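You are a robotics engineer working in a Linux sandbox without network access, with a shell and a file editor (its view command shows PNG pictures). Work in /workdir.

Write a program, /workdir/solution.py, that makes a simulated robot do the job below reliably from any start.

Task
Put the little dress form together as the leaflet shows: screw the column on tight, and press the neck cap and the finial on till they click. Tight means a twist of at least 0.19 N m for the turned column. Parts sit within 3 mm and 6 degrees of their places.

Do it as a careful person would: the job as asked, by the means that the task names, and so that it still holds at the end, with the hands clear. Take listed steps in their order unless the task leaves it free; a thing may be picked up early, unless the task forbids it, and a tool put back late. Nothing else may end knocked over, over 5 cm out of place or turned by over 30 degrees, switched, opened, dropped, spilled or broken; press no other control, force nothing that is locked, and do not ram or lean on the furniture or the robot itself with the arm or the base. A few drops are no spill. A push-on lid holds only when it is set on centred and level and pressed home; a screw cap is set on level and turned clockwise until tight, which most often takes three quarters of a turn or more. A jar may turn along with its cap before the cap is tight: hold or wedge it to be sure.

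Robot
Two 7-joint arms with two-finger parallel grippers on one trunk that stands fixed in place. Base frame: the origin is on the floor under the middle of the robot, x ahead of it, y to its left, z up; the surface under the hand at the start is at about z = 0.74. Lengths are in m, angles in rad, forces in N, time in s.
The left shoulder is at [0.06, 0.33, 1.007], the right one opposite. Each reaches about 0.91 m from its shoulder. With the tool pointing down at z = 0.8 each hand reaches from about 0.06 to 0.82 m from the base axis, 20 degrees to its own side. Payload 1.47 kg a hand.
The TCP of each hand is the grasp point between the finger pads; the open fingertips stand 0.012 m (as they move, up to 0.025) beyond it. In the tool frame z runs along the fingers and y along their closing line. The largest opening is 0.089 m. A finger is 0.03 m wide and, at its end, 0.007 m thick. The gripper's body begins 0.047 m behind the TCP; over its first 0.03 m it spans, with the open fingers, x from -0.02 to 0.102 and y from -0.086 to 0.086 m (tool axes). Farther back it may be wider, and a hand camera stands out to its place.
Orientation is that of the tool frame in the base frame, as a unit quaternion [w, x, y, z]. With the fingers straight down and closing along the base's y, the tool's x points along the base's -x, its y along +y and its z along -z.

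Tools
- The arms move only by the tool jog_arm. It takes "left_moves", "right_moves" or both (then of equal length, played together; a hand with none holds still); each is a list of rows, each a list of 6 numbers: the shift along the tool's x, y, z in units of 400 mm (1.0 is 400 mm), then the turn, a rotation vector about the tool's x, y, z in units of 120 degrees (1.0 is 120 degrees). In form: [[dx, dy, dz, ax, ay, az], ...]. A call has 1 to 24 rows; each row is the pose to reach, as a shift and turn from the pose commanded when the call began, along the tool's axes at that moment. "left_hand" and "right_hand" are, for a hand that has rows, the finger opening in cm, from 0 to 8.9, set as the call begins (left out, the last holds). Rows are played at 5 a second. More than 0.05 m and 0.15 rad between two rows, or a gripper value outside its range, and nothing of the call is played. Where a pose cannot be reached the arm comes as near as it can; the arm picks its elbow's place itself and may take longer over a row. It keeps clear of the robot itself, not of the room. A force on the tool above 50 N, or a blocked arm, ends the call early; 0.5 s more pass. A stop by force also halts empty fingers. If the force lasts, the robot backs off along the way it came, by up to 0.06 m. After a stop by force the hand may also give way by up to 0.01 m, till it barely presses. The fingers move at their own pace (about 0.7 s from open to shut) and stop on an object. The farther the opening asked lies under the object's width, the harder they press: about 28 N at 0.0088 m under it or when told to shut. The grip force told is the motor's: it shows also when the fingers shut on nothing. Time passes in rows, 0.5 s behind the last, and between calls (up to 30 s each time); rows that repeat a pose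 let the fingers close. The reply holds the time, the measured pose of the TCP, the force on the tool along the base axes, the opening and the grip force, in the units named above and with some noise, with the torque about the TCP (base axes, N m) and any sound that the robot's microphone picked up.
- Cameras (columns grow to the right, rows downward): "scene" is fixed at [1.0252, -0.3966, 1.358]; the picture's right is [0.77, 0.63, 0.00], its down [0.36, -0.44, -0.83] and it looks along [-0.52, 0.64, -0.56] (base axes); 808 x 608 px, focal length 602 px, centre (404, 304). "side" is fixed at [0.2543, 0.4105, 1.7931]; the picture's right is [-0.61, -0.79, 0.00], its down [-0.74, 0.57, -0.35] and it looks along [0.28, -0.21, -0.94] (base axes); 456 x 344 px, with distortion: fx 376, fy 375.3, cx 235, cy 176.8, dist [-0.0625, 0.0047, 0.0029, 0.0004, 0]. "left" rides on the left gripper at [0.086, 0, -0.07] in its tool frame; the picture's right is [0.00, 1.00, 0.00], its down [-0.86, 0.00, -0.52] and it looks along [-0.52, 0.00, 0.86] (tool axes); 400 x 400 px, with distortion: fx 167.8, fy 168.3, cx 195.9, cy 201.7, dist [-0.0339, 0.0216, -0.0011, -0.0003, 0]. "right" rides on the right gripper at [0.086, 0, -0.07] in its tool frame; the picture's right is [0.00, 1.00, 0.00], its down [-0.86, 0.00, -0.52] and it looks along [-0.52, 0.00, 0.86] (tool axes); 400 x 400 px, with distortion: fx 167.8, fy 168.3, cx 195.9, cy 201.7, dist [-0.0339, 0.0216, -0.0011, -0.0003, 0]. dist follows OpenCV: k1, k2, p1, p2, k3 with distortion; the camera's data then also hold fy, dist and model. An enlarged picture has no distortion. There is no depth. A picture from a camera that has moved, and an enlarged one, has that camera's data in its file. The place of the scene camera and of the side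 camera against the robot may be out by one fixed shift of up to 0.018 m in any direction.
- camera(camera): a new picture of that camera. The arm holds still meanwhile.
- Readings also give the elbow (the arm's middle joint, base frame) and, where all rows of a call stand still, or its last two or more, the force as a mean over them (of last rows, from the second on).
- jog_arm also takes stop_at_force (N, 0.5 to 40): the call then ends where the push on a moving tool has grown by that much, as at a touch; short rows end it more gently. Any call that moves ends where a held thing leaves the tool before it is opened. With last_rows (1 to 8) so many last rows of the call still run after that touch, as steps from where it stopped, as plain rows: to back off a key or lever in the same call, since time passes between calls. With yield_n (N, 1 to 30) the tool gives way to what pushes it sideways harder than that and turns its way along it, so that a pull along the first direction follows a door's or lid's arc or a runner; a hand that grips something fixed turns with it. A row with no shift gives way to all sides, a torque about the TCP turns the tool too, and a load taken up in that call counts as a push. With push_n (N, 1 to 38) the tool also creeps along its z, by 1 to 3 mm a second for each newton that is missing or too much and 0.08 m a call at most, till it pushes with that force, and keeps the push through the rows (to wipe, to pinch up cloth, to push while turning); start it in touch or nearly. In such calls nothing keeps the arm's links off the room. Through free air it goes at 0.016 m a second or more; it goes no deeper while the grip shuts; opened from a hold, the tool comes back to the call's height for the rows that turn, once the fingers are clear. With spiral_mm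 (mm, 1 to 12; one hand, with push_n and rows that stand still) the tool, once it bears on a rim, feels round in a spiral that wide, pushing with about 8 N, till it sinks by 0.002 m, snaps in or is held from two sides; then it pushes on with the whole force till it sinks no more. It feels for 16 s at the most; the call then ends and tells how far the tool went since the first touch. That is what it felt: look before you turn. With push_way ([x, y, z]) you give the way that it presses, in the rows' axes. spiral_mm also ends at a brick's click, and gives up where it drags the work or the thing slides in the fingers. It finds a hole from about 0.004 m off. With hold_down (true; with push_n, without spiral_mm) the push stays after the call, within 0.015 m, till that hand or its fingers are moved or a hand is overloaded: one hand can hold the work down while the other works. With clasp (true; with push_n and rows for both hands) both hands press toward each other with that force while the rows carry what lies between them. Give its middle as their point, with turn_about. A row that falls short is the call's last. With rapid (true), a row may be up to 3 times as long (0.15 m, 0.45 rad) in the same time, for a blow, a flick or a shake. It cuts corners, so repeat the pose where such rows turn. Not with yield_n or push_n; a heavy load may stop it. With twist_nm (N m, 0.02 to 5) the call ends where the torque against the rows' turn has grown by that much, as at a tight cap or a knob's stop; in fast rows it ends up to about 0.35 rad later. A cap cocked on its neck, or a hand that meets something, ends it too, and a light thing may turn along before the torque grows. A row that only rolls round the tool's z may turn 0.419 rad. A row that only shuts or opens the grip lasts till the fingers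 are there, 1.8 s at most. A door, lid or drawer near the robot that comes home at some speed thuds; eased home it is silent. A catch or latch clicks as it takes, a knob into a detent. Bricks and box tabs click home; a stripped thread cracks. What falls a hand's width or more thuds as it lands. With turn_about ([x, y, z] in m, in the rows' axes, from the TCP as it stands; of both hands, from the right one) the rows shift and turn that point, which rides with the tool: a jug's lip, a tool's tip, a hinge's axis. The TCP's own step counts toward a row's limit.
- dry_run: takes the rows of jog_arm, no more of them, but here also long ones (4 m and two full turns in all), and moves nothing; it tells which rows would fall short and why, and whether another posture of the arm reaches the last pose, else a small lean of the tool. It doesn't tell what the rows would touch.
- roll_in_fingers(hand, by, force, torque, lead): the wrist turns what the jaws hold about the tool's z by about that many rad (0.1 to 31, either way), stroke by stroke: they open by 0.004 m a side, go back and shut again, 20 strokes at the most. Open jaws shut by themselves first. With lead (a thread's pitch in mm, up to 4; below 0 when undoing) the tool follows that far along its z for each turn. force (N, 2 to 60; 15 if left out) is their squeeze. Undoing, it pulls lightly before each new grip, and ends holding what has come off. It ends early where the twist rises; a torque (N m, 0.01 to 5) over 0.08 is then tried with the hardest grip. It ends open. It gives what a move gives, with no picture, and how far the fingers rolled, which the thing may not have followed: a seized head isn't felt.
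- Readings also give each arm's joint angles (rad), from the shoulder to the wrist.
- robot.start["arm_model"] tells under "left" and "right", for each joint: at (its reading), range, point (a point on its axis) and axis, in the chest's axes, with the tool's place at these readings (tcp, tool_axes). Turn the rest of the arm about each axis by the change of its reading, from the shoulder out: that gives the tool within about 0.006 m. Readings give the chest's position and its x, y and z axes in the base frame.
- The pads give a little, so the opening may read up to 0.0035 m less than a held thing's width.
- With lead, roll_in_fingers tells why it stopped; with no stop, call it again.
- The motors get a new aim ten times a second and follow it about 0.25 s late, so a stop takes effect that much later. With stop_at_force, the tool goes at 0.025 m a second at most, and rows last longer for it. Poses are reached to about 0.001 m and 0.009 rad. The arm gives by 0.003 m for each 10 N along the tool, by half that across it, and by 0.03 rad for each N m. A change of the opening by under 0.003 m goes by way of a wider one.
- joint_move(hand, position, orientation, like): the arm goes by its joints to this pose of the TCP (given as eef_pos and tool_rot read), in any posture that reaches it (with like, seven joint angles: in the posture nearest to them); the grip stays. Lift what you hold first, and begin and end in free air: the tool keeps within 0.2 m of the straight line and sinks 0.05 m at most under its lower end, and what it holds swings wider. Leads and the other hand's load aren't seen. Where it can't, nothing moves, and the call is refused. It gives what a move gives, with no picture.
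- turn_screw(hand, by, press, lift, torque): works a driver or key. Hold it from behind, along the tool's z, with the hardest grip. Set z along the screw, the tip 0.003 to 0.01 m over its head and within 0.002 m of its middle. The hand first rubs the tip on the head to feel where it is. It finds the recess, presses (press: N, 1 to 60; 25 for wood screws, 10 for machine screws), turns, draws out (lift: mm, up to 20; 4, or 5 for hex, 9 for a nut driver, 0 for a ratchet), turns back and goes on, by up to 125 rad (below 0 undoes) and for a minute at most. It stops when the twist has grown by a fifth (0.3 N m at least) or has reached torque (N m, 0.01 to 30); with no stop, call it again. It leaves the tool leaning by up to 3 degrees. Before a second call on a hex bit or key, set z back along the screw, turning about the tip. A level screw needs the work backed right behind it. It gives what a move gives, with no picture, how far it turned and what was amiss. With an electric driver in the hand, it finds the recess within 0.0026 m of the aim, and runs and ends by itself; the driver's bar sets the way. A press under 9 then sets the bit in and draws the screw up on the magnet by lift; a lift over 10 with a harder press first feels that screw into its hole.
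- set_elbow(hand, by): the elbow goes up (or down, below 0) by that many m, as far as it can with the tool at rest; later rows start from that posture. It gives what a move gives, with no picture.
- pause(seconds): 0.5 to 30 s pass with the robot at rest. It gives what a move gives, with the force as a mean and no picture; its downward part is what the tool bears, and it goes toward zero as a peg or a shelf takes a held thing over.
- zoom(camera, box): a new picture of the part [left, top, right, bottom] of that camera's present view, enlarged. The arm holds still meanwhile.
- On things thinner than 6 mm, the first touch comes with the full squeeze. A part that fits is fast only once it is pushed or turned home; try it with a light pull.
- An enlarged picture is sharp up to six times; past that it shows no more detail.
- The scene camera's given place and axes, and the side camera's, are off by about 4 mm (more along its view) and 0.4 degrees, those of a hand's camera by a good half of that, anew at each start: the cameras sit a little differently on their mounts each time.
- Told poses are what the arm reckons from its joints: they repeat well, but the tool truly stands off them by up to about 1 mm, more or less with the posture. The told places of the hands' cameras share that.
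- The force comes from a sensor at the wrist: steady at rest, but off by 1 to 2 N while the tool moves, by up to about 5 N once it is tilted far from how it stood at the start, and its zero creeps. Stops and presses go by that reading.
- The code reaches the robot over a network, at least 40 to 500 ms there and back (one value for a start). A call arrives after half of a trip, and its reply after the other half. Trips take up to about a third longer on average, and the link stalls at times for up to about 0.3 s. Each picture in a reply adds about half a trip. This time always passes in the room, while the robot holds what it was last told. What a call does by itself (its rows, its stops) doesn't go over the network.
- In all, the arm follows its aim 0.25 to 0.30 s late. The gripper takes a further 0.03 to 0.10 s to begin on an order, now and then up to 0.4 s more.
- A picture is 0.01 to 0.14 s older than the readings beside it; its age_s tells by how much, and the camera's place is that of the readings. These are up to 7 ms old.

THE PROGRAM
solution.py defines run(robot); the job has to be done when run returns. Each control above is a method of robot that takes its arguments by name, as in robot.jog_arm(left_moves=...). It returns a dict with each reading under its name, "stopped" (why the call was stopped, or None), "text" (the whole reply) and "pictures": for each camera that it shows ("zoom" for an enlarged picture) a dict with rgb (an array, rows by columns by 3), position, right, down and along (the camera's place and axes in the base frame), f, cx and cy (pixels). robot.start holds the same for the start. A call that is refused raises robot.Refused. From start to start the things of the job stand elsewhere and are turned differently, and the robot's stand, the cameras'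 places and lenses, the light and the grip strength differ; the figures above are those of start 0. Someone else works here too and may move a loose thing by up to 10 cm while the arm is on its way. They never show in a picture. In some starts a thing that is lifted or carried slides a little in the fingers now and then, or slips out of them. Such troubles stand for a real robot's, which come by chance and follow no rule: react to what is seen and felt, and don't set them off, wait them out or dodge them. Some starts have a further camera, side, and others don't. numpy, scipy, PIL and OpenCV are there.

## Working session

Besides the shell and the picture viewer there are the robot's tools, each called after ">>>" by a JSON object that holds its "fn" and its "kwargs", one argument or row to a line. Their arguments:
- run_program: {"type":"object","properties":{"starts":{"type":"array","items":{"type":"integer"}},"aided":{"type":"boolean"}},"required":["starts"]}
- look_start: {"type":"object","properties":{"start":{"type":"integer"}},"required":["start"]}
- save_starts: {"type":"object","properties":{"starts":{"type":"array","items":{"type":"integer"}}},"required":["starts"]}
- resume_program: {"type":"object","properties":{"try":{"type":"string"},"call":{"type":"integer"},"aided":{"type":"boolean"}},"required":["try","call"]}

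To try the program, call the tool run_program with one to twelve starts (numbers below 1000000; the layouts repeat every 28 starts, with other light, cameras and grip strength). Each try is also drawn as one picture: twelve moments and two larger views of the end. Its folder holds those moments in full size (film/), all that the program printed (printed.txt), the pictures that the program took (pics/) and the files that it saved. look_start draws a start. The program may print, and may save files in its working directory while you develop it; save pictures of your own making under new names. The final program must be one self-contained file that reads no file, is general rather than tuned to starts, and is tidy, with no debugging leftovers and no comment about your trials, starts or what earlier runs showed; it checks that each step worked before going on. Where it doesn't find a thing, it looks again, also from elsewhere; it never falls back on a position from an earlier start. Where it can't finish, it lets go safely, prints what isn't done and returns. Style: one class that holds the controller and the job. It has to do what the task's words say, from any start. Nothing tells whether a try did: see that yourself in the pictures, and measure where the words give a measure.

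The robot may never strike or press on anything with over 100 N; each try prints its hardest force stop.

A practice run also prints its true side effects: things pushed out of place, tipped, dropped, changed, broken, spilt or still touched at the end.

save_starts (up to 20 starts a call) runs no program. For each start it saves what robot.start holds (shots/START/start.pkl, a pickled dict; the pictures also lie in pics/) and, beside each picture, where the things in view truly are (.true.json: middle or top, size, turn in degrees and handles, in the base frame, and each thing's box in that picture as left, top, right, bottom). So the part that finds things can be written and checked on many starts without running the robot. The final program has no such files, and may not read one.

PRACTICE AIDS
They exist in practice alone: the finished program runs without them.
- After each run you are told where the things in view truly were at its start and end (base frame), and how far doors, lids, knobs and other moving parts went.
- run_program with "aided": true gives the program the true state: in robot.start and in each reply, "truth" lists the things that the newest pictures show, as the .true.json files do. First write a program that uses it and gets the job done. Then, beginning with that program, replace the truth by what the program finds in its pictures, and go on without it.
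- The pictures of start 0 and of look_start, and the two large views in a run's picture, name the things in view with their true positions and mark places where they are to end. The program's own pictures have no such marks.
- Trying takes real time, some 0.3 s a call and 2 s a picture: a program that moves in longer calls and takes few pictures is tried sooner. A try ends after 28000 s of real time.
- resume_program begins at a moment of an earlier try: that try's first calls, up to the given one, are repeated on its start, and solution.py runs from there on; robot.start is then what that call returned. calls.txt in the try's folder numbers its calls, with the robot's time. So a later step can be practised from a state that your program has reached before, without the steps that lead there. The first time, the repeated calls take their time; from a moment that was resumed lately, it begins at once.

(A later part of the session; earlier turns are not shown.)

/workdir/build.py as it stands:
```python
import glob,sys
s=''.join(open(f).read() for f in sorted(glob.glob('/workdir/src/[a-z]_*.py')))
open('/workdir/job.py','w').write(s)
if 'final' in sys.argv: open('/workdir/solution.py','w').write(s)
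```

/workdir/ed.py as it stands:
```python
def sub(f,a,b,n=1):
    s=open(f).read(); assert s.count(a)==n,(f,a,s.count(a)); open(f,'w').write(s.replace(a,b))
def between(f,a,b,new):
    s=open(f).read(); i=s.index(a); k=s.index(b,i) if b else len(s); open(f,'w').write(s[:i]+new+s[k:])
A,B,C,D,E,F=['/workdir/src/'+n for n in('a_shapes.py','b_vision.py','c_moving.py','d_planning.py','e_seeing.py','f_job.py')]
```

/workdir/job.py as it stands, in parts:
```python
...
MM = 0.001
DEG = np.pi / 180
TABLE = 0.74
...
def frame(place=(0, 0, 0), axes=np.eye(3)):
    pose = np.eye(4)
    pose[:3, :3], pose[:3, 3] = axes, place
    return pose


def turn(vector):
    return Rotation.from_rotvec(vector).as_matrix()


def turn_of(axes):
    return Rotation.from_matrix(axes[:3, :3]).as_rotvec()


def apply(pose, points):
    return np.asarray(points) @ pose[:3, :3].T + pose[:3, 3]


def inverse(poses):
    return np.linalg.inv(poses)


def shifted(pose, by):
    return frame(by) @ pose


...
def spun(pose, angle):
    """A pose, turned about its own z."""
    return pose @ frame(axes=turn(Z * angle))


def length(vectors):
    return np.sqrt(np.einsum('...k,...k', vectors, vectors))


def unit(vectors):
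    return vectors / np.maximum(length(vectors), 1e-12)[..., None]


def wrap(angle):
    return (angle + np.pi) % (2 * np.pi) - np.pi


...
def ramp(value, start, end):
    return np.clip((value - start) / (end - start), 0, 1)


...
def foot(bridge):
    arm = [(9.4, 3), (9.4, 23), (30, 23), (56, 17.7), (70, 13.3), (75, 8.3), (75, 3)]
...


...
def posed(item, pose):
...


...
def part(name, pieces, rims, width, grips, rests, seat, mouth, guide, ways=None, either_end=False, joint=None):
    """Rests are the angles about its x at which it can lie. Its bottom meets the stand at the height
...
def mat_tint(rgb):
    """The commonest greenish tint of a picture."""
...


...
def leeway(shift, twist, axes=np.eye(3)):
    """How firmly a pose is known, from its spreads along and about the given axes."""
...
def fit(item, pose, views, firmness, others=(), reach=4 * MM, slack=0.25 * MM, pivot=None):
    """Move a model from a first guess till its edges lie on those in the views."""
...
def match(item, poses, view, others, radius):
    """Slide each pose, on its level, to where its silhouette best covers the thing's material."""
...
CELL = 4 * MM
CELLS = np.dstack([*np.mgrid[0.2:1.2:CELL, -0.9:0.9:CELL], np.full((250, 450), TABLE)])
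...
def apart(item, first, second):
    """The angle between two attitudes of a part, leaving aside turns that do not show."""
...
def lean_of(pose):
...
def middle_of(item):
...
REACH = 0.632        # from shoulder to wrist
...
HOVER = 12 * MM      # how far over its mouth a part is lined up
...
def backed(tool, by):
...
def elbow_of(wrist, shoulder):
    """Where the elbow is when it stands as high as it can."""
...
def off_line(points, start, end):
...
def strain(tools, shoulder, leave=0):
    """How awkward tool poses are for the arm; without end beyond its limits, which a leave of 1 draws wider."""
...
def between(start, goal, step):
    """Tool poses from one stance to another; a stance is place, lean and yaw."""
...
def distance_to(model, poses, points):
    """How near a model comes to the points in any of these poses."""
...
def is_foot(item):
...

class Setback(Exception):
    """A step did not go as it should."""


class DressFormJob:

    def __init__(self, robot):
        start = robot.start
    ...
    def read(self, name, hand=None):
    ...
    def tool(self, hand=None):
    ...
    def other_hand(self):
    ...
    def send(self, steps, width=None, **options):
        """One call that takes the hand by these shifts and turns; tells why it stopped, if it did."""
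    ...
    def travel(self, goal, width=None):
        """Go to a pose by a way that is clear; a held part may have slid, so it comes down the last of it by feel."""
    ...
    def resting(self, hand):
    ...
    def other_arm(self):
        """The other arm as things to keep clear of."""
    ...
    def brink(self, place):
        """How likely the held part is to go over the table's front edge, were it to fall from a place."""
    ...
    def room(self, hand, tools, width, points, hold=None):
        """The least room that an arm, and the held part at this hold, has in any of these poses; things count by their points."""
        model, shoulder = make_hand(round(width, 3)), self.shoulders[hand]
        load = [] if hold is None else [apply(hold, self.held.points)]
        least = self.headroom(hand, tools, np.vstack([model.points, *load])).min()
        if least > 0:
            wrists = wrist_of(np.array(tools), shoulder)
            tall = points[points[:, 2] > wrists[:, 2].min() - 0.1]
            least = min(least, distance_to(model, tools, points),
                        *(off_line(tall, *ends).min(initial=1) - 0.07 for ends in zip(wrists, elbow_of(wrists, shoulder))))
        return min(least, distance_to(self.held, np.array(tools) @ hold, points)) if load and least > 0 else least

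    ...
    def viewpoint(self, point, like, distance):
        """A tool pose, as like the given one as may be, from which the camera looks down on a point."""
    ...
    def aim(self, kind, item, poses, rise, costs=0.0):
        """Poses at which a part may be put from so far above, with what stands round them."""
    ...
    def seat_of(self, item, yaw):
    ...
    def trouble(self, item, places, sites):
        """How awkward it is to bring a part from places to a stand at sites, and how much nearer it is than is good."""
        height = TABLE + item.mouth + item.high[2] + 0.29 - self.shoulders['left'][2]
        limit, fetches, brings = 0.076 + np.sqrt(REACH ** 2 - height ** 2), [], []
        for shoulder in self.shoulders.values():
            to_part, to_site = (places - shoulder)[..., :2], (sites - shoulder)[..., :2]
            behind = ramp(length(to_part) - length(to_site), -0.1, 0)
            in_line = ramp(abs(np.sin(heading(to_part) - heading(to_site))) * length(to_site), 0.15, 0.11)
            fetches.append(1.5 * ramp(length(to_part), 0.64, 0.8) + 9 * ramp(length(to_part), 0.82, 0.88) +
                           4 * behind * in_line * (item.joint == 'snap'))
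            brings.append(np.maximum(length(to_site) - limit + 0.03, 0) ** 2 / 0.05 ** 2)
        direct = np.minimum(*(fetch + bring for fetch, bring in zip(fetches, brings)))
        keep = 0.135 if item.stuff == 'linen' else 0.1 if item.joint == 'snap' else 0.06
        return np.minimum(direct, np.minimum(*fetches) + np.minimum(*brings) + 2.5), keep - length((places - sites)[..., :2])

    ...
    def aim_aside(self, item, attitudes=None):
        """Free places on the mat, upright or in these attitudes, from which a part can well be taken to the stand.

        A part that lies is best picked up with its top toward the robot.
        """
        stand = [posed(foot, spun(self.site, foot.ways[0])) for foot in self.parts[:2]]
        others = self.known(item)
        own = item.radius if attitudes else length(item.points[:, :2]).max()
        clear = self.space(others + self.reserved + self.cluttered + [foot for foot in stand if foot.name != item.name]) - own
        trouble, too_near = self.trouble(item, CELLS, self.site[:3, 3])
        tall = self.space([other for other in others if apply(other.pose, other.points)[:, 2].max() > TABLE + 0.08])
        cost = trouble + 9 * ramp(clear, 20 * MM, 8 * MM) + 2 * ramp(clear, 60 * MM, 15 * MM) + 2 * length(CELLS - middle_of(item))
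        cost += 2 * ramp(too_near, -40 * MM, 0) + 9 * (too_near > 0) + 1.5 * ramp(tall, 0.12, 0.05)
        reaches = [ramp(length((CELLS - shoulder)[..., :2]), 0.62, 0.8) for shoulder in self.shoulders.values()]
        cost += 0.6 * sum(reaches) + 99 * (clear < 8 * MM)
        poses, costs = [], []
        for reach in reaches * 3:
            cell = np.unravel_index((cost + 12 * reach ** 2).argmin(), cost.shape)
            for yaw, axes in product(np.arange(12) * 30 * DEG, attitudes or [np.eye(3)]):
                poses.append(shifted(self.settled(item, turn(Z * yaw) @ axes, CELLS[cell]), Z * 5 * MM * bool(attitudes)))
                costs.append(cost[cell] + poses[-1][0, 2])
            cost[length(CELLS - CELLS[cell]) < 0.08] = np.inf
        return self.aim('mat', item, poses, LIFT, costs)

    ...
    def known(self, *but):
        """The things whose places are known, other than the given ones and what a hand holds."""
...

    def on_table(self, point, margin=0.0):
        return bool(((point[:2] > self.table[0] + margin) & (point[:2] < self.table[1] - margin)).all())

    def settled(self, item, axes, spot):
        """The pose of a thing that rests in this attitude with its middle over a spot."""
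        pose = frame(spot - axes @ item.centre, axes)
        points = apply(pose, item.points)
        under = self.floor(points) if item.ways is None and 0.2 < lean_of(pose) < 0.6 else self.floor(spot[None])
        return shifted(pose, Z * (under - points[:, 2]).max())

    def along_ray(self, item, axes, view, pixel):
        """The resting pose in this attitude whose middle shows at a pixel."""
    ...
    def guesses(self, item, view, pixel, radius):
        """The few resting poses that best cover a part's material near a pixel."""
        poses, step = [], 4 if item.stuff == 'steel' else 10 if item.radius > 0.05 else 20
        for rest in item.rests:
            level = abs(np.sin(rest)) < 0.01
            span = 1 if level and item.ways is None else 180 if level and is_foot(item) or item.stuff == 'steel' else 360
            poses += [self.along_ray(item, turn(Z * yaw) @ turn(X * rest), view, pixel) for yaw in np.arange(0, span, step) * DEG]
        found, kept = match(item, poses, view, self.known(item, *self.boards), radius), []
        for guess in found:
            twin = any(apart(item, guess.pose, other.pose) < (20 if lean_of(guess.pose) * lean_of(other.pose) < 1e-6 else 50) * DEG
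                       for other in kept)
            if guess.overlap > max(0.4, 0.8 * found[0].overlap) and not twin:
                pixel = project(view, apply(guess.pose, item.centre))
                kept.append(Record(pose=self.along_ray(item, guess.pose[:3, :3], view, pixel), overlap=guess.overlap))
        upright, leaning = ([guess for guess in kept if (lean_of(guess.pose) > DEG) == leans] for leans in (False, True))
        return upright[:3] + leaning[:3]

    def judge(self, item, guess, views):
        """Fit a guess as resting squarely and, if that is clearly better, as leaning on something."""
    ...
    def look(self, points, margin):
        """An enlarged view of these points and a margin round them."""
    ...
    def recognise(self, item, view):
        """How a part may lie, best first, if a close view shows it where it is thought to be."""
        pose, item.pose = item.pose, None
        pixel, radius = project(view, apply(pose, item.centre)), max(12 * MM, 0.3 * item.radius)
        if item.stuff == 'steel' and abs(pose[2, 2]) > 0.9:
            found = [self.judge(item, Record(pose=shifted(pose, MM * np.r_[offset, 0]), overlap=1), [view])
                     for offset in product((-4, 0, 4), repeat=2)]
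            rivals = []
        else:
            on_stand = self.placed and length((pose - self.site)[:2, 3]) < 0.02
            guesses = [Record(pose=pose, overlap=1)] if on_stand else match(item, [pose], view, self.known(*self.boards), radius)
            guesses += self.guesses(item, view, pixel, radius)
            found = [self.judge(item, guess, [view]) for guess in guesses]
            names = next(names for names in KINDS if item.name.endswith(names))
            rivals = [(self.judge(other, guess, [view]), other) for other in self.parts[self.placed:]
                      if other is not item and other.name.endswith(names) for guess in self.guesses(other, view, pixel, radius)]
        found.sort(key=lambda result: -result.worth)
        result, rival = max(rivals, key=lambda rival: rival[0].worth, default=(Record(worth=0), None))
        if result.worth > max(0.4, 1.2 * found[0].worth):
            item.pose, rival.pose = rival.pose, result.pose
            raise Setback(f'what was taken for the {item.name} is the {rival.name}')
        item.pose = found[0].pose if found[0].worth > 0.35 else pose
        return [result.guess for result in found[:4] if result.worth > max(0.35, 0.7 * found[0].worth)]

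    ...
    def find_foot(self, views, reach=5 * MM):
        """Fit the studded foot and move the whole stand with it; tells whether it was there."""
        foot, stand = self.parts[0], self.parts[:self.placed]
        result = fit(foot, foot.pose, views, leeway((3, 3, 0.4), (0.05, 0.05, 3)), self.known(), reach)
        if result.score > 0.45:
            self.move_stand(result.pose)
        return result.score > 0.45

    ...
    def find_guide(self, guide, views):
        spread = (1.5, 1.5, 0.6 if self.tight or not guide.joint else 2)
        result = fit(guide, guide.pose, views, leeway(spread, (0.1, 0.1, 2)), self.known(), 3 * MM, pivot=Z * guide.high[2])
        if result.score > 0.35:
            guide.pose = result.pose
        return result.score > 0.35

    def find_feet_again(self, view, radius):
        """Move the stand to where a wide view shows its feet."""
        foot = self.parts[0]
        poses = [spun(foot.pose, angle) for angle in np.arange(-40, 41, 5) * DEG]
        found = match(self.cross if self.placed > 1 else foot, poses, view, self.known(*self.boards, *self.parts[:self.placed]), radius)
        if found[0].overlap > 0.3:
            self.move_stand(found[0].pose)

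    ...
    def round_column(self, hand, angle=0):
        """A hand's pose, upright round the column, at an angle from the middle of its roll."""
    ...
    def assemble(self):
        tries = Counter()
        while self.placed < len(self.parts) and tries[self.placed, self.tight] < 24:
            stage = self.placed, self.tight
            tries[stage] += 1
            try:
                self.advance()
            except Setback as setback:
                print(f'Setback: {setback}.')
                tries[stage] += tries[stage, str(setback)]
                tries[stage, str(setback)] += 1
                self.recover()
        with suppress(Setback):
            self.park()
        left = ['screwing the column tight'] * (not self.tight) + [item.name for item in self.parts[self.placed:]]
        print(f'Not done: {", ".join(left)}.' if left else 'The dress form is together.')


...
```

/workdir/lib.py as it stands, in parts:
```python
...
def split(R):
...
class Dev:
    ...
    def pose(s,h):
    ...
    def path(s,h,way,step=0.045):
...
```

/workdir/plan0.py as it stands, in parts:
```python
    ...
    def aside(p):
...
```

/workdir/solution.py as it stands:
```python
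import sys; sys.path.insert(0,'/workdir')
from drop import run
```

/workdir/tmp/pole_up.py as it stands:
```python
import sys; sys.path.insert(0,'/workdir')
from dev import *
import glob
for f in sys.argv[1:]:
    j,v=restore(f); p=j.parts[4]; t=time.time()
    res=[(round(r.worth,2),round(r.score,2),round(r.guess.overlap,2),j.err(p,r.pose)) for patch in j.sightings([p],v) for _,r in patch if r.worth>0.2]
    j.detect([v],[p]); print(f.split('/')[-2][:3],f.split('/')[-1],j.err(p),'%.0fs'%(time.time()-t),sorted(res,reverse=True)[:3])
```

```bash
cd /workdir && cat runs/023_start0/printed.txt | head -3; awk 'length>120 {print FILENAME":"FNR": "$0}' src/*.py
```

```text
CRASH IndexError('list index out of range')
src/a_shapes.py:124:     return [Record(points=np.linspace((x, -8, z), (x, 8, z), 21) * MM, along=np.tile(Y, (21, 1)), sunk=0.5 * MM, kind='rim')
src/a_shapes.py:171:         spans = [np.linspace(a, b, int((b - a) / spacing) + 2) for a, b in zip(solid.points.min(0), solid.points.max(0))]
src/a_shapes.py:212:     cap = [lathe('wood', (13.3, 9.9), (13.9, 10.5), (13.9, 18.7), (11.5, 21)), lathe('wood', (4, 0), (4.9, 1), (4.9, 10.5))]
src/a_shapes.py:226:         part('steel pole', [lathe('steel', (4.1, 0), (4.95, 0.85), (4.95, 91.15), (4.1, 92))], [rim(4.1, 92), rim(4.1, 0)],
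src/a_shapes.py:231:         part('linen torso', torso, hole(5.25, 6.2, 150, -1) + [rim(*TORSO[k], sunk=1.5, kind='band') for k in (1, 5, 9)],
src/a_shapes.py:305:                piece('black', [(x, y, z) for x, z in [(75, -78), (90, -98), (35, -130), (30, -105)] for y in (-14, 14)]),
src/a_shapes.py:314:     """The gripper as a thing to keep clear of; with no width, the space that it takes as it rolls, without its camera."""
src/b_vision.py:68:     tones = np.dstack([grey, 2 * (smooth[..., 0] - smooth[..., 1]), smooth[..., 0] + smooth[..., 1] - 2 * smooth[..., 2]])
src/b_vision.py:76:     """Where a view shows a material. Steel has no tint of its own: it is grey and narrow on the mat, or dark on a board."""
src/b_vision.py:166:         found.append((spots, unit(np.cross(edge.along[::every] @ item.pose[:3, :3].T, spots - view.eye)), edge.kind, edge.sunk))
src/b_vision.py:336:     return tuple(np.moveaxis(np.clip(np.round((points - CELLS[0, 0])[..., :2] / CELL), 0, np.subtract(CELLS.shape[:2], 1)), -1, 0)
src/b_vision.py:421:     cost = 0.6 * tilt + 1.2 * tilt ** 2 + 2 * camera_low ** 2 + 0.06 * roll ** 2 + ramp(stretch, REACH - 0.03, REACH) * 0.4
src/c_moving.py:19:             self.cameras[hand] = Record(lens=picture, mount=inverse(self.tool(hand)) @ pose, mat=mat_tint(picture['rgb']))
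src/c_moving.py:84:         return self.send([np.r_[step[:3, 3], turn_of(step)] for step in inverse(self.tool()) @ np.array(poses)], width, **options)
src/c_moving.py:88:         return self.send([(0, 0, 0, 0, 0, angle) for angle in np.linspace(0, by, int(abs(by) / step) + 2)[1:]], **options)
src/d_planning.py:24:         """The least room that an arm, and the held part at this hold, has in any of these poses; things count by their points."""
src/d_planning.py:32:                         *(off_line(tall, *ends).min(initial=1) - 0.07 for ends in zip(wrists, elbow_of(wrists, shoulder))))
src/d_planning.py:54:             return abs(way[0]) + abs(way[1]) + 0.2 * bool(way[1]) * self.brink((start + end)[:3] / 2 + aside[:3] * way[1])
src/d_planning.py:63:                 spare = min(spare, self.room(self.hand, legs[0] + legs[-1], width, points, hold) - min(at_ends - MM, 5 * MM))
src/d_planning.py:99:         return aim.costs + np.maximum(*(strain(frame(Z * up) @ tools, self.shoulders[hand], leave) for up in (0, aim.rise)))
src/d_planning.py:112:                     room = min(room, self.room(hand, way, width, aim.around), 3 * distance_to(make_hand(width), way, aim.stand))
src/d_planning.py:117:         """The best grasp by which a part can be taken to an aim, or with no aim be held where it is; None if there is none.
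src/d_planning.py:123:         _, firsts, kinds = np.unique(holds.reshape(-1, 16).round(4) + 0.0, axis=0, return_index=True, return_inverse=True)
src/d_planning.py:128:         for hand in sorted(hands, key=lambda hand: length(self.shoulders[hand] - item.pose[:3, 3])) if len(tools) else ():
src/d_planning.py:182:         return self.aim('seat', item, [self.seat_of(item, yaw) for yaw in yaws], item.mouth - item.seat + HOVER + 10 * MM)
src/d_planning.py:204:         return np.minimum(direct, np.minimum(*fetches) + np.minimum(*brings) + 2.5), keep - length((places - sites)[..., :2])
src/d_planning.py:207:         """For each site, the most room to either side that a hand has as it reaches for a foot; the feet point these ways."""
src/d_planning.py:209:         space = self.space([item for item in (*self.parts[4:], *posts, self.leaflet) if item.pose is not None], edges=False)
src/d_planning.py:213:         usable = [(length(wrists - self.shoulders[hand]) < 0.62) & (outward[..., 1] * side > 0.3) for hand, side in SIDES.items()]
src/d_planning.py:230:         cost += 4 * sum(ramp(length((sites[:, :3] - shoulder)[:, :2]), 0.74, 0.82) for shoulder in self.shoulders.values())
src/d_planning.py:246:             alike = (length(sites[:, :2] - sites[best, :2]) < 0.04) & (abs(wrap(4 * (sites[:, 3] - sites[best, 3]))) < 80 * DEG)
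src/d_planning.py:268:         clear = self.space(others + self.reserved + self.cluttered + [foot for foot in stand if foot.name != item.name]) - own
src/d_planning.py:271:         cost = trouble + 9 * ramp(clear, 20 * MM, 8 * MM) + 2 * ramp(clear, 60 * MM, 15 * MM) + 2 * length(CELLS - middle_of(item))
src/d_planning.py:279:                 poses.append(shifted(self.settled(item, turn(Z * yaw) @ axes, CELLS[cell]), Z * 5 * MM * bool(attitudes)))
src/d_planning.py:285:         """Poses, half way through a quarter turn about its length, in which this hand can hold out a foot to the other."""
src/d_planning.py:293:                 costs.append(8 * (height - TABLE) + 3 * abs(y) + 4 * abs(x - 0.5) + 2 * ramp(x - self.table[0, 0], 0.12, 0.05))
src/e_seeing.py:7:         things = [*self.parts, *self.boards, self.leaflet] + ([] if self.resting(self.other_hand()) else self.other_arm())
src/e_seeing.py:55:             span = 1 if level and item.ways is None else 180 if level and is_foot(item) or item.stuff == 'steel' else 360
src/e_seeing.py:56:             poses += [self.along_ray(item, turn(Z * yaw) @ turn(X * rest), view, pixel) for yaw in np.arange(0, span, step) * DEG]
src/e_seeing.py:59:             twin = any(apart(item, guess.pose, other.pose) < (20 if lean_of(guess.pose) * lean_of(other.pose) < 1e-6 else 50) * DEG
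src/e_seeing.py:64:         upright, leaning = ([guess for guess in kept if (lean_of(guess.pose) > DEG) == leans] for leans in (False, True))
src/e_seeing.py:76:         best.worth = best.merit * np.sqrt(guess.overlap * min(1, 0.3 + best.seen)) * (1 if lean_of(best.pose) < 0.1 else 0.88)
src/e_seeing.py:89:                     found += [(item, self.judge(item, guess, [view])) for guess in self.guesses(item, view, pixel, radius)]
src/e_seeing.py:98:         doubts = sum(length(place - apply(result.pose, item.centre)) < 0.015 for name, place in self.mirages if name == item.name)
src/e_seeing.py:163:         pixels = rays * (1 + lens['dist'][0] * spread + lens['dist'][1] * spread ** 2) * lens['f'] + (lens['cx'], lens['cy'])
src/e_seeing.py:247:                 views, loose = [], [other for other in self.parts[self.placed:] if other.stuff != 'steel' or other is item]
src/e_seeing.py:276:             guesses = [Record(pose=pose, overlap=1)] if on_stand else match(item, [pose], view, self.known(*self.boards), radius)
src/e_seeing.py:281:                       if other is not item and other.name.endswith(names) for guess in self.guesses(other, view, pixel, radius)]
src/e_seeing.py:342:         result = fit(guide, guide.pose, views, leeway(spread, (0.1, 0.1, 2)), self.known(), 3 * MM, pivot=Z * guide.high[2])
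src/e_seeing.py:351:         found = match(self.cross if self.placed > 1 else foot, poses, view, self.known(*self.boards, *self.parts[:self.placed]), radius)
src/f_job.py:49:         """Bring the open hand before a part, having seen it from two sides; gives the grasp, or None if plans have changed."""
src/f_job.py:165:             self.travel(self.viewpoint(middle + 0.08 * unit((self.shoulders[self.hand] - middle) * (1, 1, 0)), like, 0.25))
src/f_job.py:178:             marks = [apply(item.pose, item.points), apply(guide.pose, guide.points[guide.points[:, 2] > guide.high[2] - 0.042])]
src/f_job.py:194:         for x, y in ((0, 0), (1.8, 0), (-1.8, 0), (0, 1.8), (0, -1.8), (3.2, 1.8), (-3.2, -1.8), (-3.2, 1.8), (3.2, -1.8)):
src/f_job.py:287:         """The widest range of angles through which the hand may roll round the column, and one at which it can come and go."""
src/f_job.py:294:         rooms = [self.room(self.hand, [backed(self.round_column(self.hand, angle), by) for by in (0, 0.03, 0.06, 0.09)], width, points)
src/f_job.py:317:         """Go round the column and turn it, stroke by stroke, till it is tight; less will do if the fingers keep slipping."""
```

```bash
cd /workdir && cp job.py tmp/job_before_wrap.py && cat > tmp/e47.py <<'EOF'
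import sys; sys.path.insert(0,'/workdir')
from ed import *
def br(f,before,at):
    """break the one long line holding `before+' '+at` between them, aligned to the enclosing bracket"""
    L=open(f).read().split('\n'); ks=[k for k,l in enumerate(L) if len(l)>120 and before+' '+at in l]; assert len(ks)==1,(f,before,ks)
    l=L[ks[0]]; i=l.index(before+' '+at)+len(before); st=[]
    for p,c in enumerate(l[:i]):
        if c in '([{': st.append(p)
        if c in ')]}' and st: st.pop()
    ind=st[-1]+1 if st else len(l)-len(l.lstrip())
    L[ks[0]:ks[0]+1]=[l[:i],' '*ind+l[i+1:]]; open(f,'w').write('\n'.join(L))
sub(A,"""    return [Record(points=np.linspace((x, -8, z), (x, 8, z), 21) * MM, along=np.tile(Y, (21, 1)), sunk=0.5 * MM, kind='rim')
            for x in xs]""","""    return [Record(points=np.linspace((x, -8, z), (x, 8, z), 21) * MM, along=np.tile(Y, (21, 1)),
                   sunk=0.5 * MM, kind='rim') for x in xs]""")
br(A,"+ 2)","for a, b")
br(A,"(11.5, 21)),","lathe")
br(A,"(4.1, 92))],","[rim")
br(A,"torso,","hole")
br(A,"(30, -105)]","for y")
sub(A,'"""The gripper as a thing to keep clear of; with no width, the space that it takes as it rolls, without its camera."""','"""The gripper as a thing to keep clear of; with no width, the space that it takes as it rolls, camera aside."""')
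sub(B,"""    tones = np.dstack([grey, 2 * (smooth[..., 0] - smooth[..., 1]), smooth[..., 0] + smooth[..., 1] - 2 * smooth[..., 2]])
""","""    red, green, blue = cv2.split(smooth)
    tones = np.dstack([grey, 2 * (red - green), red + green - 2 * blue])
""")
sub(B,'"""Where a view shows a material. Steel has no tint of its own: it is grey and narrow on the mat, or dark on a board."""','"""Where a view shows a material. Steel has no tint: it is grey and narrow on the mat, or dark on a board."""')
sub(B,"""        found.append((spots, unit(np.cross(edge.along[::every] @ item.pose[:3, :3].T, spots - view.eye)), edge.kind, edge.sunk))
""","""        out = unit(np.cross(edge.along[::every] @ item.pose[:3, :3].T, spots - view.eye))
        found.append((spots, out, edge.kind, edge.sunk))
""")
between(B,"    return tuple(np.moveaxis(np.clip(","\n\n# -----","""    cells = np.clip(np.round((points - CELLS[0, 0])[..., :2] / CELL), 0, np.subtract(CELLS.shape[:2], 1))
    return tuple(np.moveaxis(cells.astype(int), -1, 0))
""")
sub(B,"0.06 * roll ** 2 + ramp(stretch, REACH - 0.03, REACH) * 0.4\n","0.06 * roll ** 2\n    cost += 0.4 * ramp(stretch, REACH - 0.03, REACH)\n")
sub(C,"""            self.cameras[hand] = Record(lens=picture, mount=inverse(self.tool(hand)) @ pose, mat=mat_tint(picture['rgb']))
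""","""            mount = inverse(self.tool(hand)) @ pose
            self.cameras[hand] = Record(lens=picture, mount=mount, mat=mat_tint(picture['rgb']))
""")
sub(C,"""        return self.send([np.r_[step[:3, 3], turn_of(step)] for step in inverse(self.tool()) @ np.array(poses)], width, **options)
""","""        steps = inverse(self.tool()) @ np.array(poses)
        return self.send([np.r_[step[:3, 3], turn_of(step)] for step in steps], width, **options)
""")
sub(C,"""        return self.send([(0, 0, 0, 0, 0, angle) for angle in np.linspace(0, by, int(abs(by) / step) + 2)[1:]], **options)
""","""        angles = np.linspace(0, by, int(abs(by) / step) + 2)[1:]
        return self.send([(0, 0, 0, 0, 0, angle) for angle in angles], **options)
""")
sub(D,'"""The least room that an arm, and the held part at this hold, has in any of these poses; things count by their points."""','"""The least room that an arm, and the held part at this hold, has from the points in any of these poses."""')
sub(D,"""            least = min(least, distance_to(model, tools, points),
                        *(off_line(tall, *ends).min(initial=1) - 0.07 for ends in zip(wrists, elbow_of(wrists, shoulder))))
""","""            forearms = zip(wrists, elbow_of(wrists, shoulder))
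            least = min(least, distance_to(model, tools, points),
                        *(off_line(tall, *ends).min(initial=1) - 0.07 for ends in forearms))
""")
sub(D,"""            return abs(way[0]) + abs(way[1]) + 0.2 * bool(way[1]) * self.brink((start + end)[:3] / 2 + aside[:3] * way[1])
""","""            up, out = way
            return abs(up) + abs(out) + 0.2 * bool(out) * self.brink((start + end)[:3] / 2 + aside[:3] * out)
""")
sub(D,"""                spare = min(spare, self.room(self.hand, legs[0] + legs[-1], width, points, hold) - min(at_ends - MM, 5 * MM))
""","""                up_and_down = self.room(self.hand, legs[0] + legs[-1], width, points, hold)
                spare = min(spare, up_and_down - min(at_ends - MM, 5 * MM))
""")
sub(D,"""        return aim.costs + np.maximum(*(strain(frame(Z * up) @ tools, self.shoulders[hand], leave) for up in (0, aim.rise)))
""","""        low, high = (strain(frame(Z * up) @ tools, self.shoulders[hand], leave) for up in (0, aim.rise))
        return aim.costs + np.maximum(low, high)
""")
br(D,"aim.around),","3 * distance_to")
sub(D,'"""The best grasp by which a part can be taken to an aim, or with no aim be held where it is; None if there is none.','"""The best grasp by which a part can be taken to an aim, or with no aim be held where it is; or None.')
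br(D,"axis=0,","return_index")
sub(D,"""        for hand in sorted(hands, key=lambda hand: length(self.shoulders[hand] - item.pose[:3, 3])) if len(tools) else ():
""","""        hands = sorted(hands, key=lambda hand: length(self.shoulders[hand] - item.pose[:3, 3]))
        for hand in hands if len(tools) else ():
""")
sub(D,"""        return self.aim('seat', item, [self.seat_of(item, yaw) for yaw in yaws], item.mouth - item.seat + HOVER + 10 * MM)
""","""        rise = item.mouth - item.seat + HOVER + 10 * MM
        return self.aim('seat', item, [self.seat_of(item, yaw) for yaw in yaws], rise)
""")
sub(D,"""        keep = 0.135 if""","""        in_two_stages = np.minimum(*fetches) + np.minimum(*brings) + 2.5
        keep = 0.135 if""")
sub(D,"np.minimum(direct, np.minimum(*fetches) + np.minimum(*brings) + 2.5), keep","np.minimum(direct, in_two_stages), keep")
sub(D,'"""For each site, the most room to either side that a hand has as it reaches for a foot; the feet point these ways."""','"""For each site, the most room that a hand has beside it as it reaches for a foot pointing these ways."""')
sub(D,"""        space = self.space([item for item in (*self.parts[4:], *posts, self.leaflet) if item.pose is not None], edges=False)
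""","""        things = [item for item in (*self.parts[4:], *posts, self.leaflet) if item.pose is not None]
        space = self.space(things, edges=False)
""")
br(D,"side > 0.3)","for hand")
br(D,"0.74, 0.82)","for shoulder")
sub(D,"""            alike = (length(sites[:, :2] - sites[best, :2]) < 0.04) & (abs(wrap(4 * (sites[:, 3] - sites[best, 3]))) < 80 * DEG)
""","""            off = sites - sites[best]
            alike = (length(off[:, :2]) < 0.04) & (abs(wrap(4 * off[:, 3])) < 80 * DEG)
""")
sub(D,"""        stand = [posed(foot, spun(self.site, foot.ways[0])) for foot in self.parts[:2]]
""","""        stand = [posed(foot, spun(self.site, foot.ways[0])) for foot in self.parts[:2] if foot is not item]
""")
sub(D,"self.cluttered + [foot for foot in stand if foot.name != item.name]) - own","self.cluttered + stand) - own")
sub(D,""" + 2 * ramp(clear, 60 * MM, 15 * MM) + 2 * length(CELLS - middle_of(item))
""",""" + 2 * ramp(clear, 60 * MM, 15 * MM)
        cost += 2 * length(CELLS - middle_of(item))
""")
sub(D,"""                poses.append(shifted(self.settled(item, turn(Z * yaw) @ axes, CELLS[cell]), Z * 5 * MM * bool(attitudes)))
                costs.append(cost[cell] + poses[-1][0, 2])
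""","""                pose = self.settled(item, turn(Z * yaw) @ axes, CELLS[cell])
                poses.append(shifted(pose, Z * 5 * MM * bool(attitudes)))
                costs.append(cost[cell] + pose[0, 2])
""")
sub(D,'"""Poses, half way through a quarter turn about its length, in which this hand can hold out a foot to the other."""','"""Poses, half way through a quarter turn about its length, in which this hand can hold a foot out."""')
sub(D,"""                costs.append(8 * (height - TABLE) + 3 * abs(y) + 4 * abs(x - 0.5) + 2 * ramp(x - self.table[0, 0], 0.12, 0.05))
""","""                near_edge = ramp(x - self.table[0, 0], 0.12, 0.05)
                costs.append(8 * (height - TABLE) + 3 * abs(y) + 4 * abs(x - 0.5) + 2 * near_edge)
""")
sub(E,"""        things = [*self.parts, *self.boards, self.leaflet] + ([] if self.resting(self.other_hand()) else self.other_arm())
""","""        arm = [] if self.resting(self.other_hand()) else self.other_arm()
        things = [*self.parts, *self.boards, self.leaflet, *arm]
""")
between(E,"    def on_table(","    def settled(","")
sub(E,"""            span = 1 if level and item.ways is None else 180 if level and is_foot(item) or item.stuff == 'steel' else 360
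            poses += [self.along_ray(item, turn(Z * yaw) @ turn(X * rest), view, pixel) for yaw in np.arange(0, span, step) * DEG]
""","""            ends_alike = level and is_foot(item) or item.stuff == 'steel'
            yaws = np.arange(0, 1 if level and item.ways is None else 180 if ends_alike else 360, step) * DEG
            poses += [self.along_ray(item, turn(Z * yaw) @ turn(X * rest), view, pixel) for yaw in yaws]
""")
between(E,"            twin = any(apart(","            if guess.overlap > max(0.4","""            twin = any(apart(item, guess.pose, other.pose) < DEG *
                       (20 if lean_of(guess.pose) * lean_of(other.pose) < 1e-6 else 50) for other in kept)
""")
br(E,"== leans]","for leans")
sub(E,"""0.3 + best.seen)) * (1 if lean_of(best.pose) < 0.1 else 0.88)
""","""0.3 + best.seen))
        best.worth *= 1 if lean_of(best.pose) < 0.1 else 0.88
""")
sub(E,"""                    found += [(item, self.judge(item, guess, [view])) for guess in self.guesses(item, view, pixel, radius)]
""","""                    guesses = self.guesses(item, view, pixel, radius)
                    found += [(item, self.judge(item, guess, [view])) for guess in guesses]
""")
br(E,"< 0.015","for name")
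sub(E,"""        pixels = rays * (1 + lens['dist'][0] * spread + lens['dist'][1] * spread ** 2) * lens['f'] + (lens['cx'], lens['cy'])
""","""        bulge = 1 + lens['dist'][0] * spread + lens['dist'][1] * spread ** 2
        pixels = rays * bulge * lens['f'] + (lens['cx'], lens['cy'])
""")
sub(E,"""                views, loose = [], [other for other in self.parts[self.placed:] if other.stuff != 'steel' or other is item]
""","""                loose = [other for other in self.parts[self.placed:] if other.stuff != 'steel' or other is item]
                views = []
""")
sub(E,"""            on_stand = self.placed and length((pose - self.site)[:2, 3]) < 0.02
            guesses = [Record(pose=pose, overlap=1)] if on_stand else match(item, [pose], view, self.known(*self.boards), radius)
""","""            if self.placed and length((pose - self.site)[:2, 3]) < 0.02:
                guesses = [Record(pose=pose, overlap=1)]
            else:
                guesses = match(item, [pose], view, self.known(*self.boards), radius)
""")
br(E,"other.name.endswith(names)","for guess")
sub(E,"""        spread = (1.5, 1.5, 0.6 if self.tight or not guide.joint else 2)
        result = fit(guide, guide.pose, views, leeway(spread, (0.1, 0.1, 2)), self.known(), 3 * MM, pivot=Z * guide.high[2])
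""","""        firmness = leeway((1.5, 1.5, 0.6 if self.tight or not guide.joint else 2), (0.1, 0.1, 2))
        result = fit(guide, guide.pose, views, firmness, self.known(), 3 * MM, pivot=Z * guide.high[2])
""")
sub(E,"""        found = match(self.cross if self.placed > 1 else foot, poses, view, self.known(*self.boards, *self.parts[:self.placed]), radius)
""","""        others = self.known(*self.boards, *self.parts[:self.placed])
        found = match(self.cross if self.placed > 1 else foot, poses, view, others, radius)
""")
sub(E,"        foot, stand = self.parts[0], self.parts[:self.placed]\n","        foot = self.parts[0]\n")
sub(F,'"""Bring the open hand before a part, having seen it from two sides; gives the grasp, or None if plans have changed."""','"""Bring the open hand before a part, seen from two sides; gives the grasp, or None if plans have changed."""')
sub(F,"""            self.travel(self.viewpoint(middle + 0.08 * unit((self.shoulders[self.hand] - middle) * (1, 1, 0)), like, 0.25))
""","""            inward = unit((self.shoulders[self.hand] - middle) * (1, 1, 0))
            self.travel(self.viewpoint(middle + 0.08 * inward, like, 0.25))
""")
sub(F,"""            marks = [apply(item.pose, item.points), apply(guide.pose, guide.points[guide.points[:, 2] > guide.high[2] - 0.042])]
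            view = self.look(np.vstack(marks), 8 * MM)
""","""            head = guide.points[guide.points[:, 2] > guide.high[2] - 0.042]
            view = self.look(np.vstack([apply(item.pose, item.points), apply(guide.pose, head)]), 8 * MM)
""")
br(F,"(0, -1.8),","(3.2, 1.8)")
sub(F,'"""The widest range of angles through which the hand may roll round the column, and one at which it can come and go."""','"""The widest range of angles through which the hand may roll round the column, and one to come and go at."""')
sub(F,"""        rooms = [self.room(self.hand, [backed(self.round_column(self.hand, angle), by) for by in (0, 0.03, 0.06, 0.09)], width, points)
                 for angle in angles[first:end]]
""","""        tools = [self.round_column(self.hand, angle) for angle in angles[first:end]]
        rooms = [self.room(self.hand, [backed(tool, 0.03 * k) for k in range(4)], width, points) for tool in tools]
""")
sub(F,'"""Go round the column and turn it, stroke by stroke, till it is tight; less will do if the fingers keep slipping."""','"""Turn the column, stroke by stroke, till it is tight; a smaller margin will do if the fingers slip."""')
sub(C,'''class Setback(Exception):
    """A step did not go as it should."""


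class DressFormJob:

''','''Setback = RuntimeError   # raised where a step does not go as it should


class DressFormJob:
    """Works the two arms, keeps track of where things are, and builds the form up part by part."""

''')
sub(F,"            except Setback as setback:\n                print(f'Setback","            except (Setback, LookupError, TypeError, ValueError, cv2.error) as setback:\n                print(f'Setback")
EOF
python tmp/e47.py && python build.py && awk 'length>120 {print FILENAME":"FNR": "$0}' src/*.py; python -c "import job"; diff tmp/job_before_wrap.py job.py | grep '^>' | head -150 | cut -c1-130 | sed -n 1,40p
```

```text
>     return [Record(points=np.linspace((x, -8, z), (x, 8, z), 21) * MM, along=np.tile(Y, (21, 1)),
>                    sunk=0.5 * MM, kind='rim') for x in xs]
>         spans = [np.linspace(a, b, int((b - a) / spacing) + 2)
>                  for a, b in zip(solid.points.min(0), solid.points.max(0))]
>     cap = [lathe('wood', (13.3, 9.9), (13.9, 10.5), (13.9, 18.7), (11.5, 21)),
>            lathe('wood', (4, 0), (4.9, 1), (4.9, 10.5))]
>         part('steel pole', [lathe('steel', (4.1, 0), (4.95, 0.85), (4.95, 91.15), (4.1, 92))],
>              [rim(4.1, 92), rim(4.1, 0)],
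>         part('linen torso', torso,
>              hole(5.25, 6.2, 150, -1) + [rim(*TORSO[k], sunk=1.5, kind='band') for k in (1, 5, 9)],
>                piece('black', [(x, y, z) for x, z in [(75, -78), (90, -98), (35, -130), (30, -105)]
>                                for y in (-14, 14)]),
>     """The gripper as a thing to keep clear of; with no width, the space that it takes as it rolls, camera aside."""
>     red, green, blue = cv2.split(smooth)
>     tones = np.dstack([grey, 2 * (red - green), red + green - 2 * blue])
>     """Where a view shows a material. Steel has no tint: it is grey and narrow on the mat, or dark on a board."""
>         out = unit(np.cross(edge.along[::every] @ item.pose[:3, :3].T, spots - view.eye))
>         found.append((spots, out, edge.kind, edge.sunk))
>     cells = np.clip(np.round((points - CELLS[0, 0])[..., :2] / CELL), 0, np.subtract(CELLS.shape[:2], 1))
>     return tuple(np.moveaxis(cells.astype(int), -1, 0))
>     cost = 0.6 * tilt + 1.2 * tilt ** 2 + 2 * camera_low ** 2 + 0.06 * roll ** 2
>     cost += 0.4 * ramp(stretch, REACH - 0.03, REACH)
> Setback = RuntimeError   # raised where a step does not go as it should
>     """Works the two arms, keeps track of where things are, and builds the form up part by part."""
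>             mount = inverse(self.tool(hand)) @ pose
>             self.cameras[hand] = Record(lens=picture, mount=mount, mat=mat_tint(picture['rgb']))
>         steps = inverse(self.tool()) @ np.array(poses)
>         return self.send([np.r_[step[:3, 3], turn_of(step)] for step in steps], width, **options)
>         angles = np.linspace(0, by, int(abs(by) / step) + 2)[1:]
>         return self.send([(0, 0, 0, 0, 0, angle) for angle in angles], **options)
>         """The least room that an arm, and the held part at this hold, has from the points in any of these poses."""
>             forearms = zip(wrists, elbow_of(wrists, shoulder))
>                         *(off_line(tall, *ends).min(initial=1) - 0.07 for ends in forearms))
>             up, out = way
>             return abs(up) + abs(out) + 0.2 * bool(out) * self.brink((start + end)[:3] / 2 + aside[:3] * out)
>                 up_and_down = self.room(self.hand, legs[0] + legs[-1], width, points, hold)
>                 spare = min(spare, up_and_down - min(at_ends - MM, 5 * MM))
>         low, high = (strain(frame(Z * up) @ tools, self.shoulders[hand], leave) for up in (0, aim.rise))
>         return aim.costs + np.maximum(low, high)
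>                     room = min(room, self.room(hand, way, width, aim.around),
```

```bash
cd /workdir && export OMP_NUM_THREADS=1 OPENBLAS_NUM_THREADS=1; cat plan0.py | head -40; timeout 200 python plan0.py 3 2>&1 | tail -12 | cut -c1-200; python tmp/pole_up.py runs/026_start38/s308* | cut -c1-100; python build.py final; cp -r src tmp/src_v7
```

```text
import sys,pickle,json,time,glob
sys.path.insert(0,'/workdir')
from job import *
def truth_pose(it,t):
    R=turn(Z*np.radians(t['yaw']))
    c=np.array(t['centre'])
    if t.get('tilt',0)>10:
        R=R@turn(Y*np.radians(t['tilt'])) if 'torso' not in it.name else R@turn(X*np.radians(t['tilt']))
    return frame(c-R@it.centre,R) if hasattr(it,'ways') else frame([c[0],c[1],TABLE],R)
def layout(n):
    T={}
    for f in glob.glob(f'/workdir/shots/{n}/pics/*.true.json'):
        d=json.load(open(f)); d=d if isinstance(d,list) else d.get('things',d)
        for t in d: T[t['name']]=t
    return T
def desc(j,g):
    if g is None: return 'NONE'
    t=np.degrees(np.arccos(min(1,-g.tool[2,2]))); r=np.degrees(wrap(yaw_of(g.tool)-heading(g.tool[:3,3]-j.shoulders[g.hand])))
    tip=apply(inverse(g.hold),Z*finger_reach(g.w))*1000
    return f"{g.hand[0]} c{g.cost:.1f} t{t:.0f} r{r:.0f} tip{tip[0]:.0f},{tip[2]:.0f}"
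if __name__=='__main__':
  for n in map(int,sys.argv[1:]):
    j=DressFormJob(Record(start=pickle.load(open(f'/workdir/shots/{n}/start.pkl','rb')))); T=layout(n); j.resting=lambda h:True
    for it in (*j.parts,*j.boards): it.pose=truth_pose(it,T[it.name])
    if 'leaflet' in T: j.leaflet.pose=truth_pose(j.leaflet,T['leaflet'])
    near=min(0.46,min(middle_of(p)[0] for p in j.parts)-0.06); near=max(v for v in (0.35,0.41,0.46) if v<=near+0.011)
    j.table=np.array([[near,-0.65],[1.1,0.56]]); t0=time.time()
    way=j.choose_site(); print(n,'near',near,'site',j.site[:2,3].round(3),round(np.degrees(heading(j.site[:3,0]))),'keep' if length(j.site[:2,3]-j.parts[0].pose[:2,3])<0.002 else '','aside',[p.name for p in way],'%.1fs'%(time.time()-t0))
    out=[]
    def aside(p):
        a=j.aim_aside(p); g=j.grasp(p,a)
        if g: g.w=p.width; p.pose=j.placing(g.hand,p,g.hold,a)[1]; j.hand=g.hand
        out.append(f"[aside {p.name.split()[1]} {desc(j,g)} -> {p.pose[:2,3].round(2)}]")
    for p in way: aside(p)
    for p in j.parts:
        t0=time.time(); a=j.aim_at_seat(p); g=j.grasp(p,a)
        if g is None: aside(p); a=j.aim_at_seat(p); g=j.grasp(p,a)
        if g: g.w=p.width; j.hand=g.hand
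        p.pose=j.placing(g.hand,p,g.hold,a)[1] if g else a.poses[0]
        j.placed+=1
3 near 0.35 site [ 0.48  -0.028] 15  aside [] 10.6s
   foot c1.2 0s | foot c1.4 0s | rose c3.5 1s | HOLD l c4.1 t60 r-40 tip-56,17 cz0.9 | colu c0.5 4s | pole c0.5 2s | slee c0.7 1s | tors c1.4 1s | cap c1.6 0s | fini c1.0 0s
026 s308_look_toward.pkl e[3.8 -1.4 -7.0] t90.0/99 1s [(np.float64(0.4), np.float64(0.57), np.float3
```

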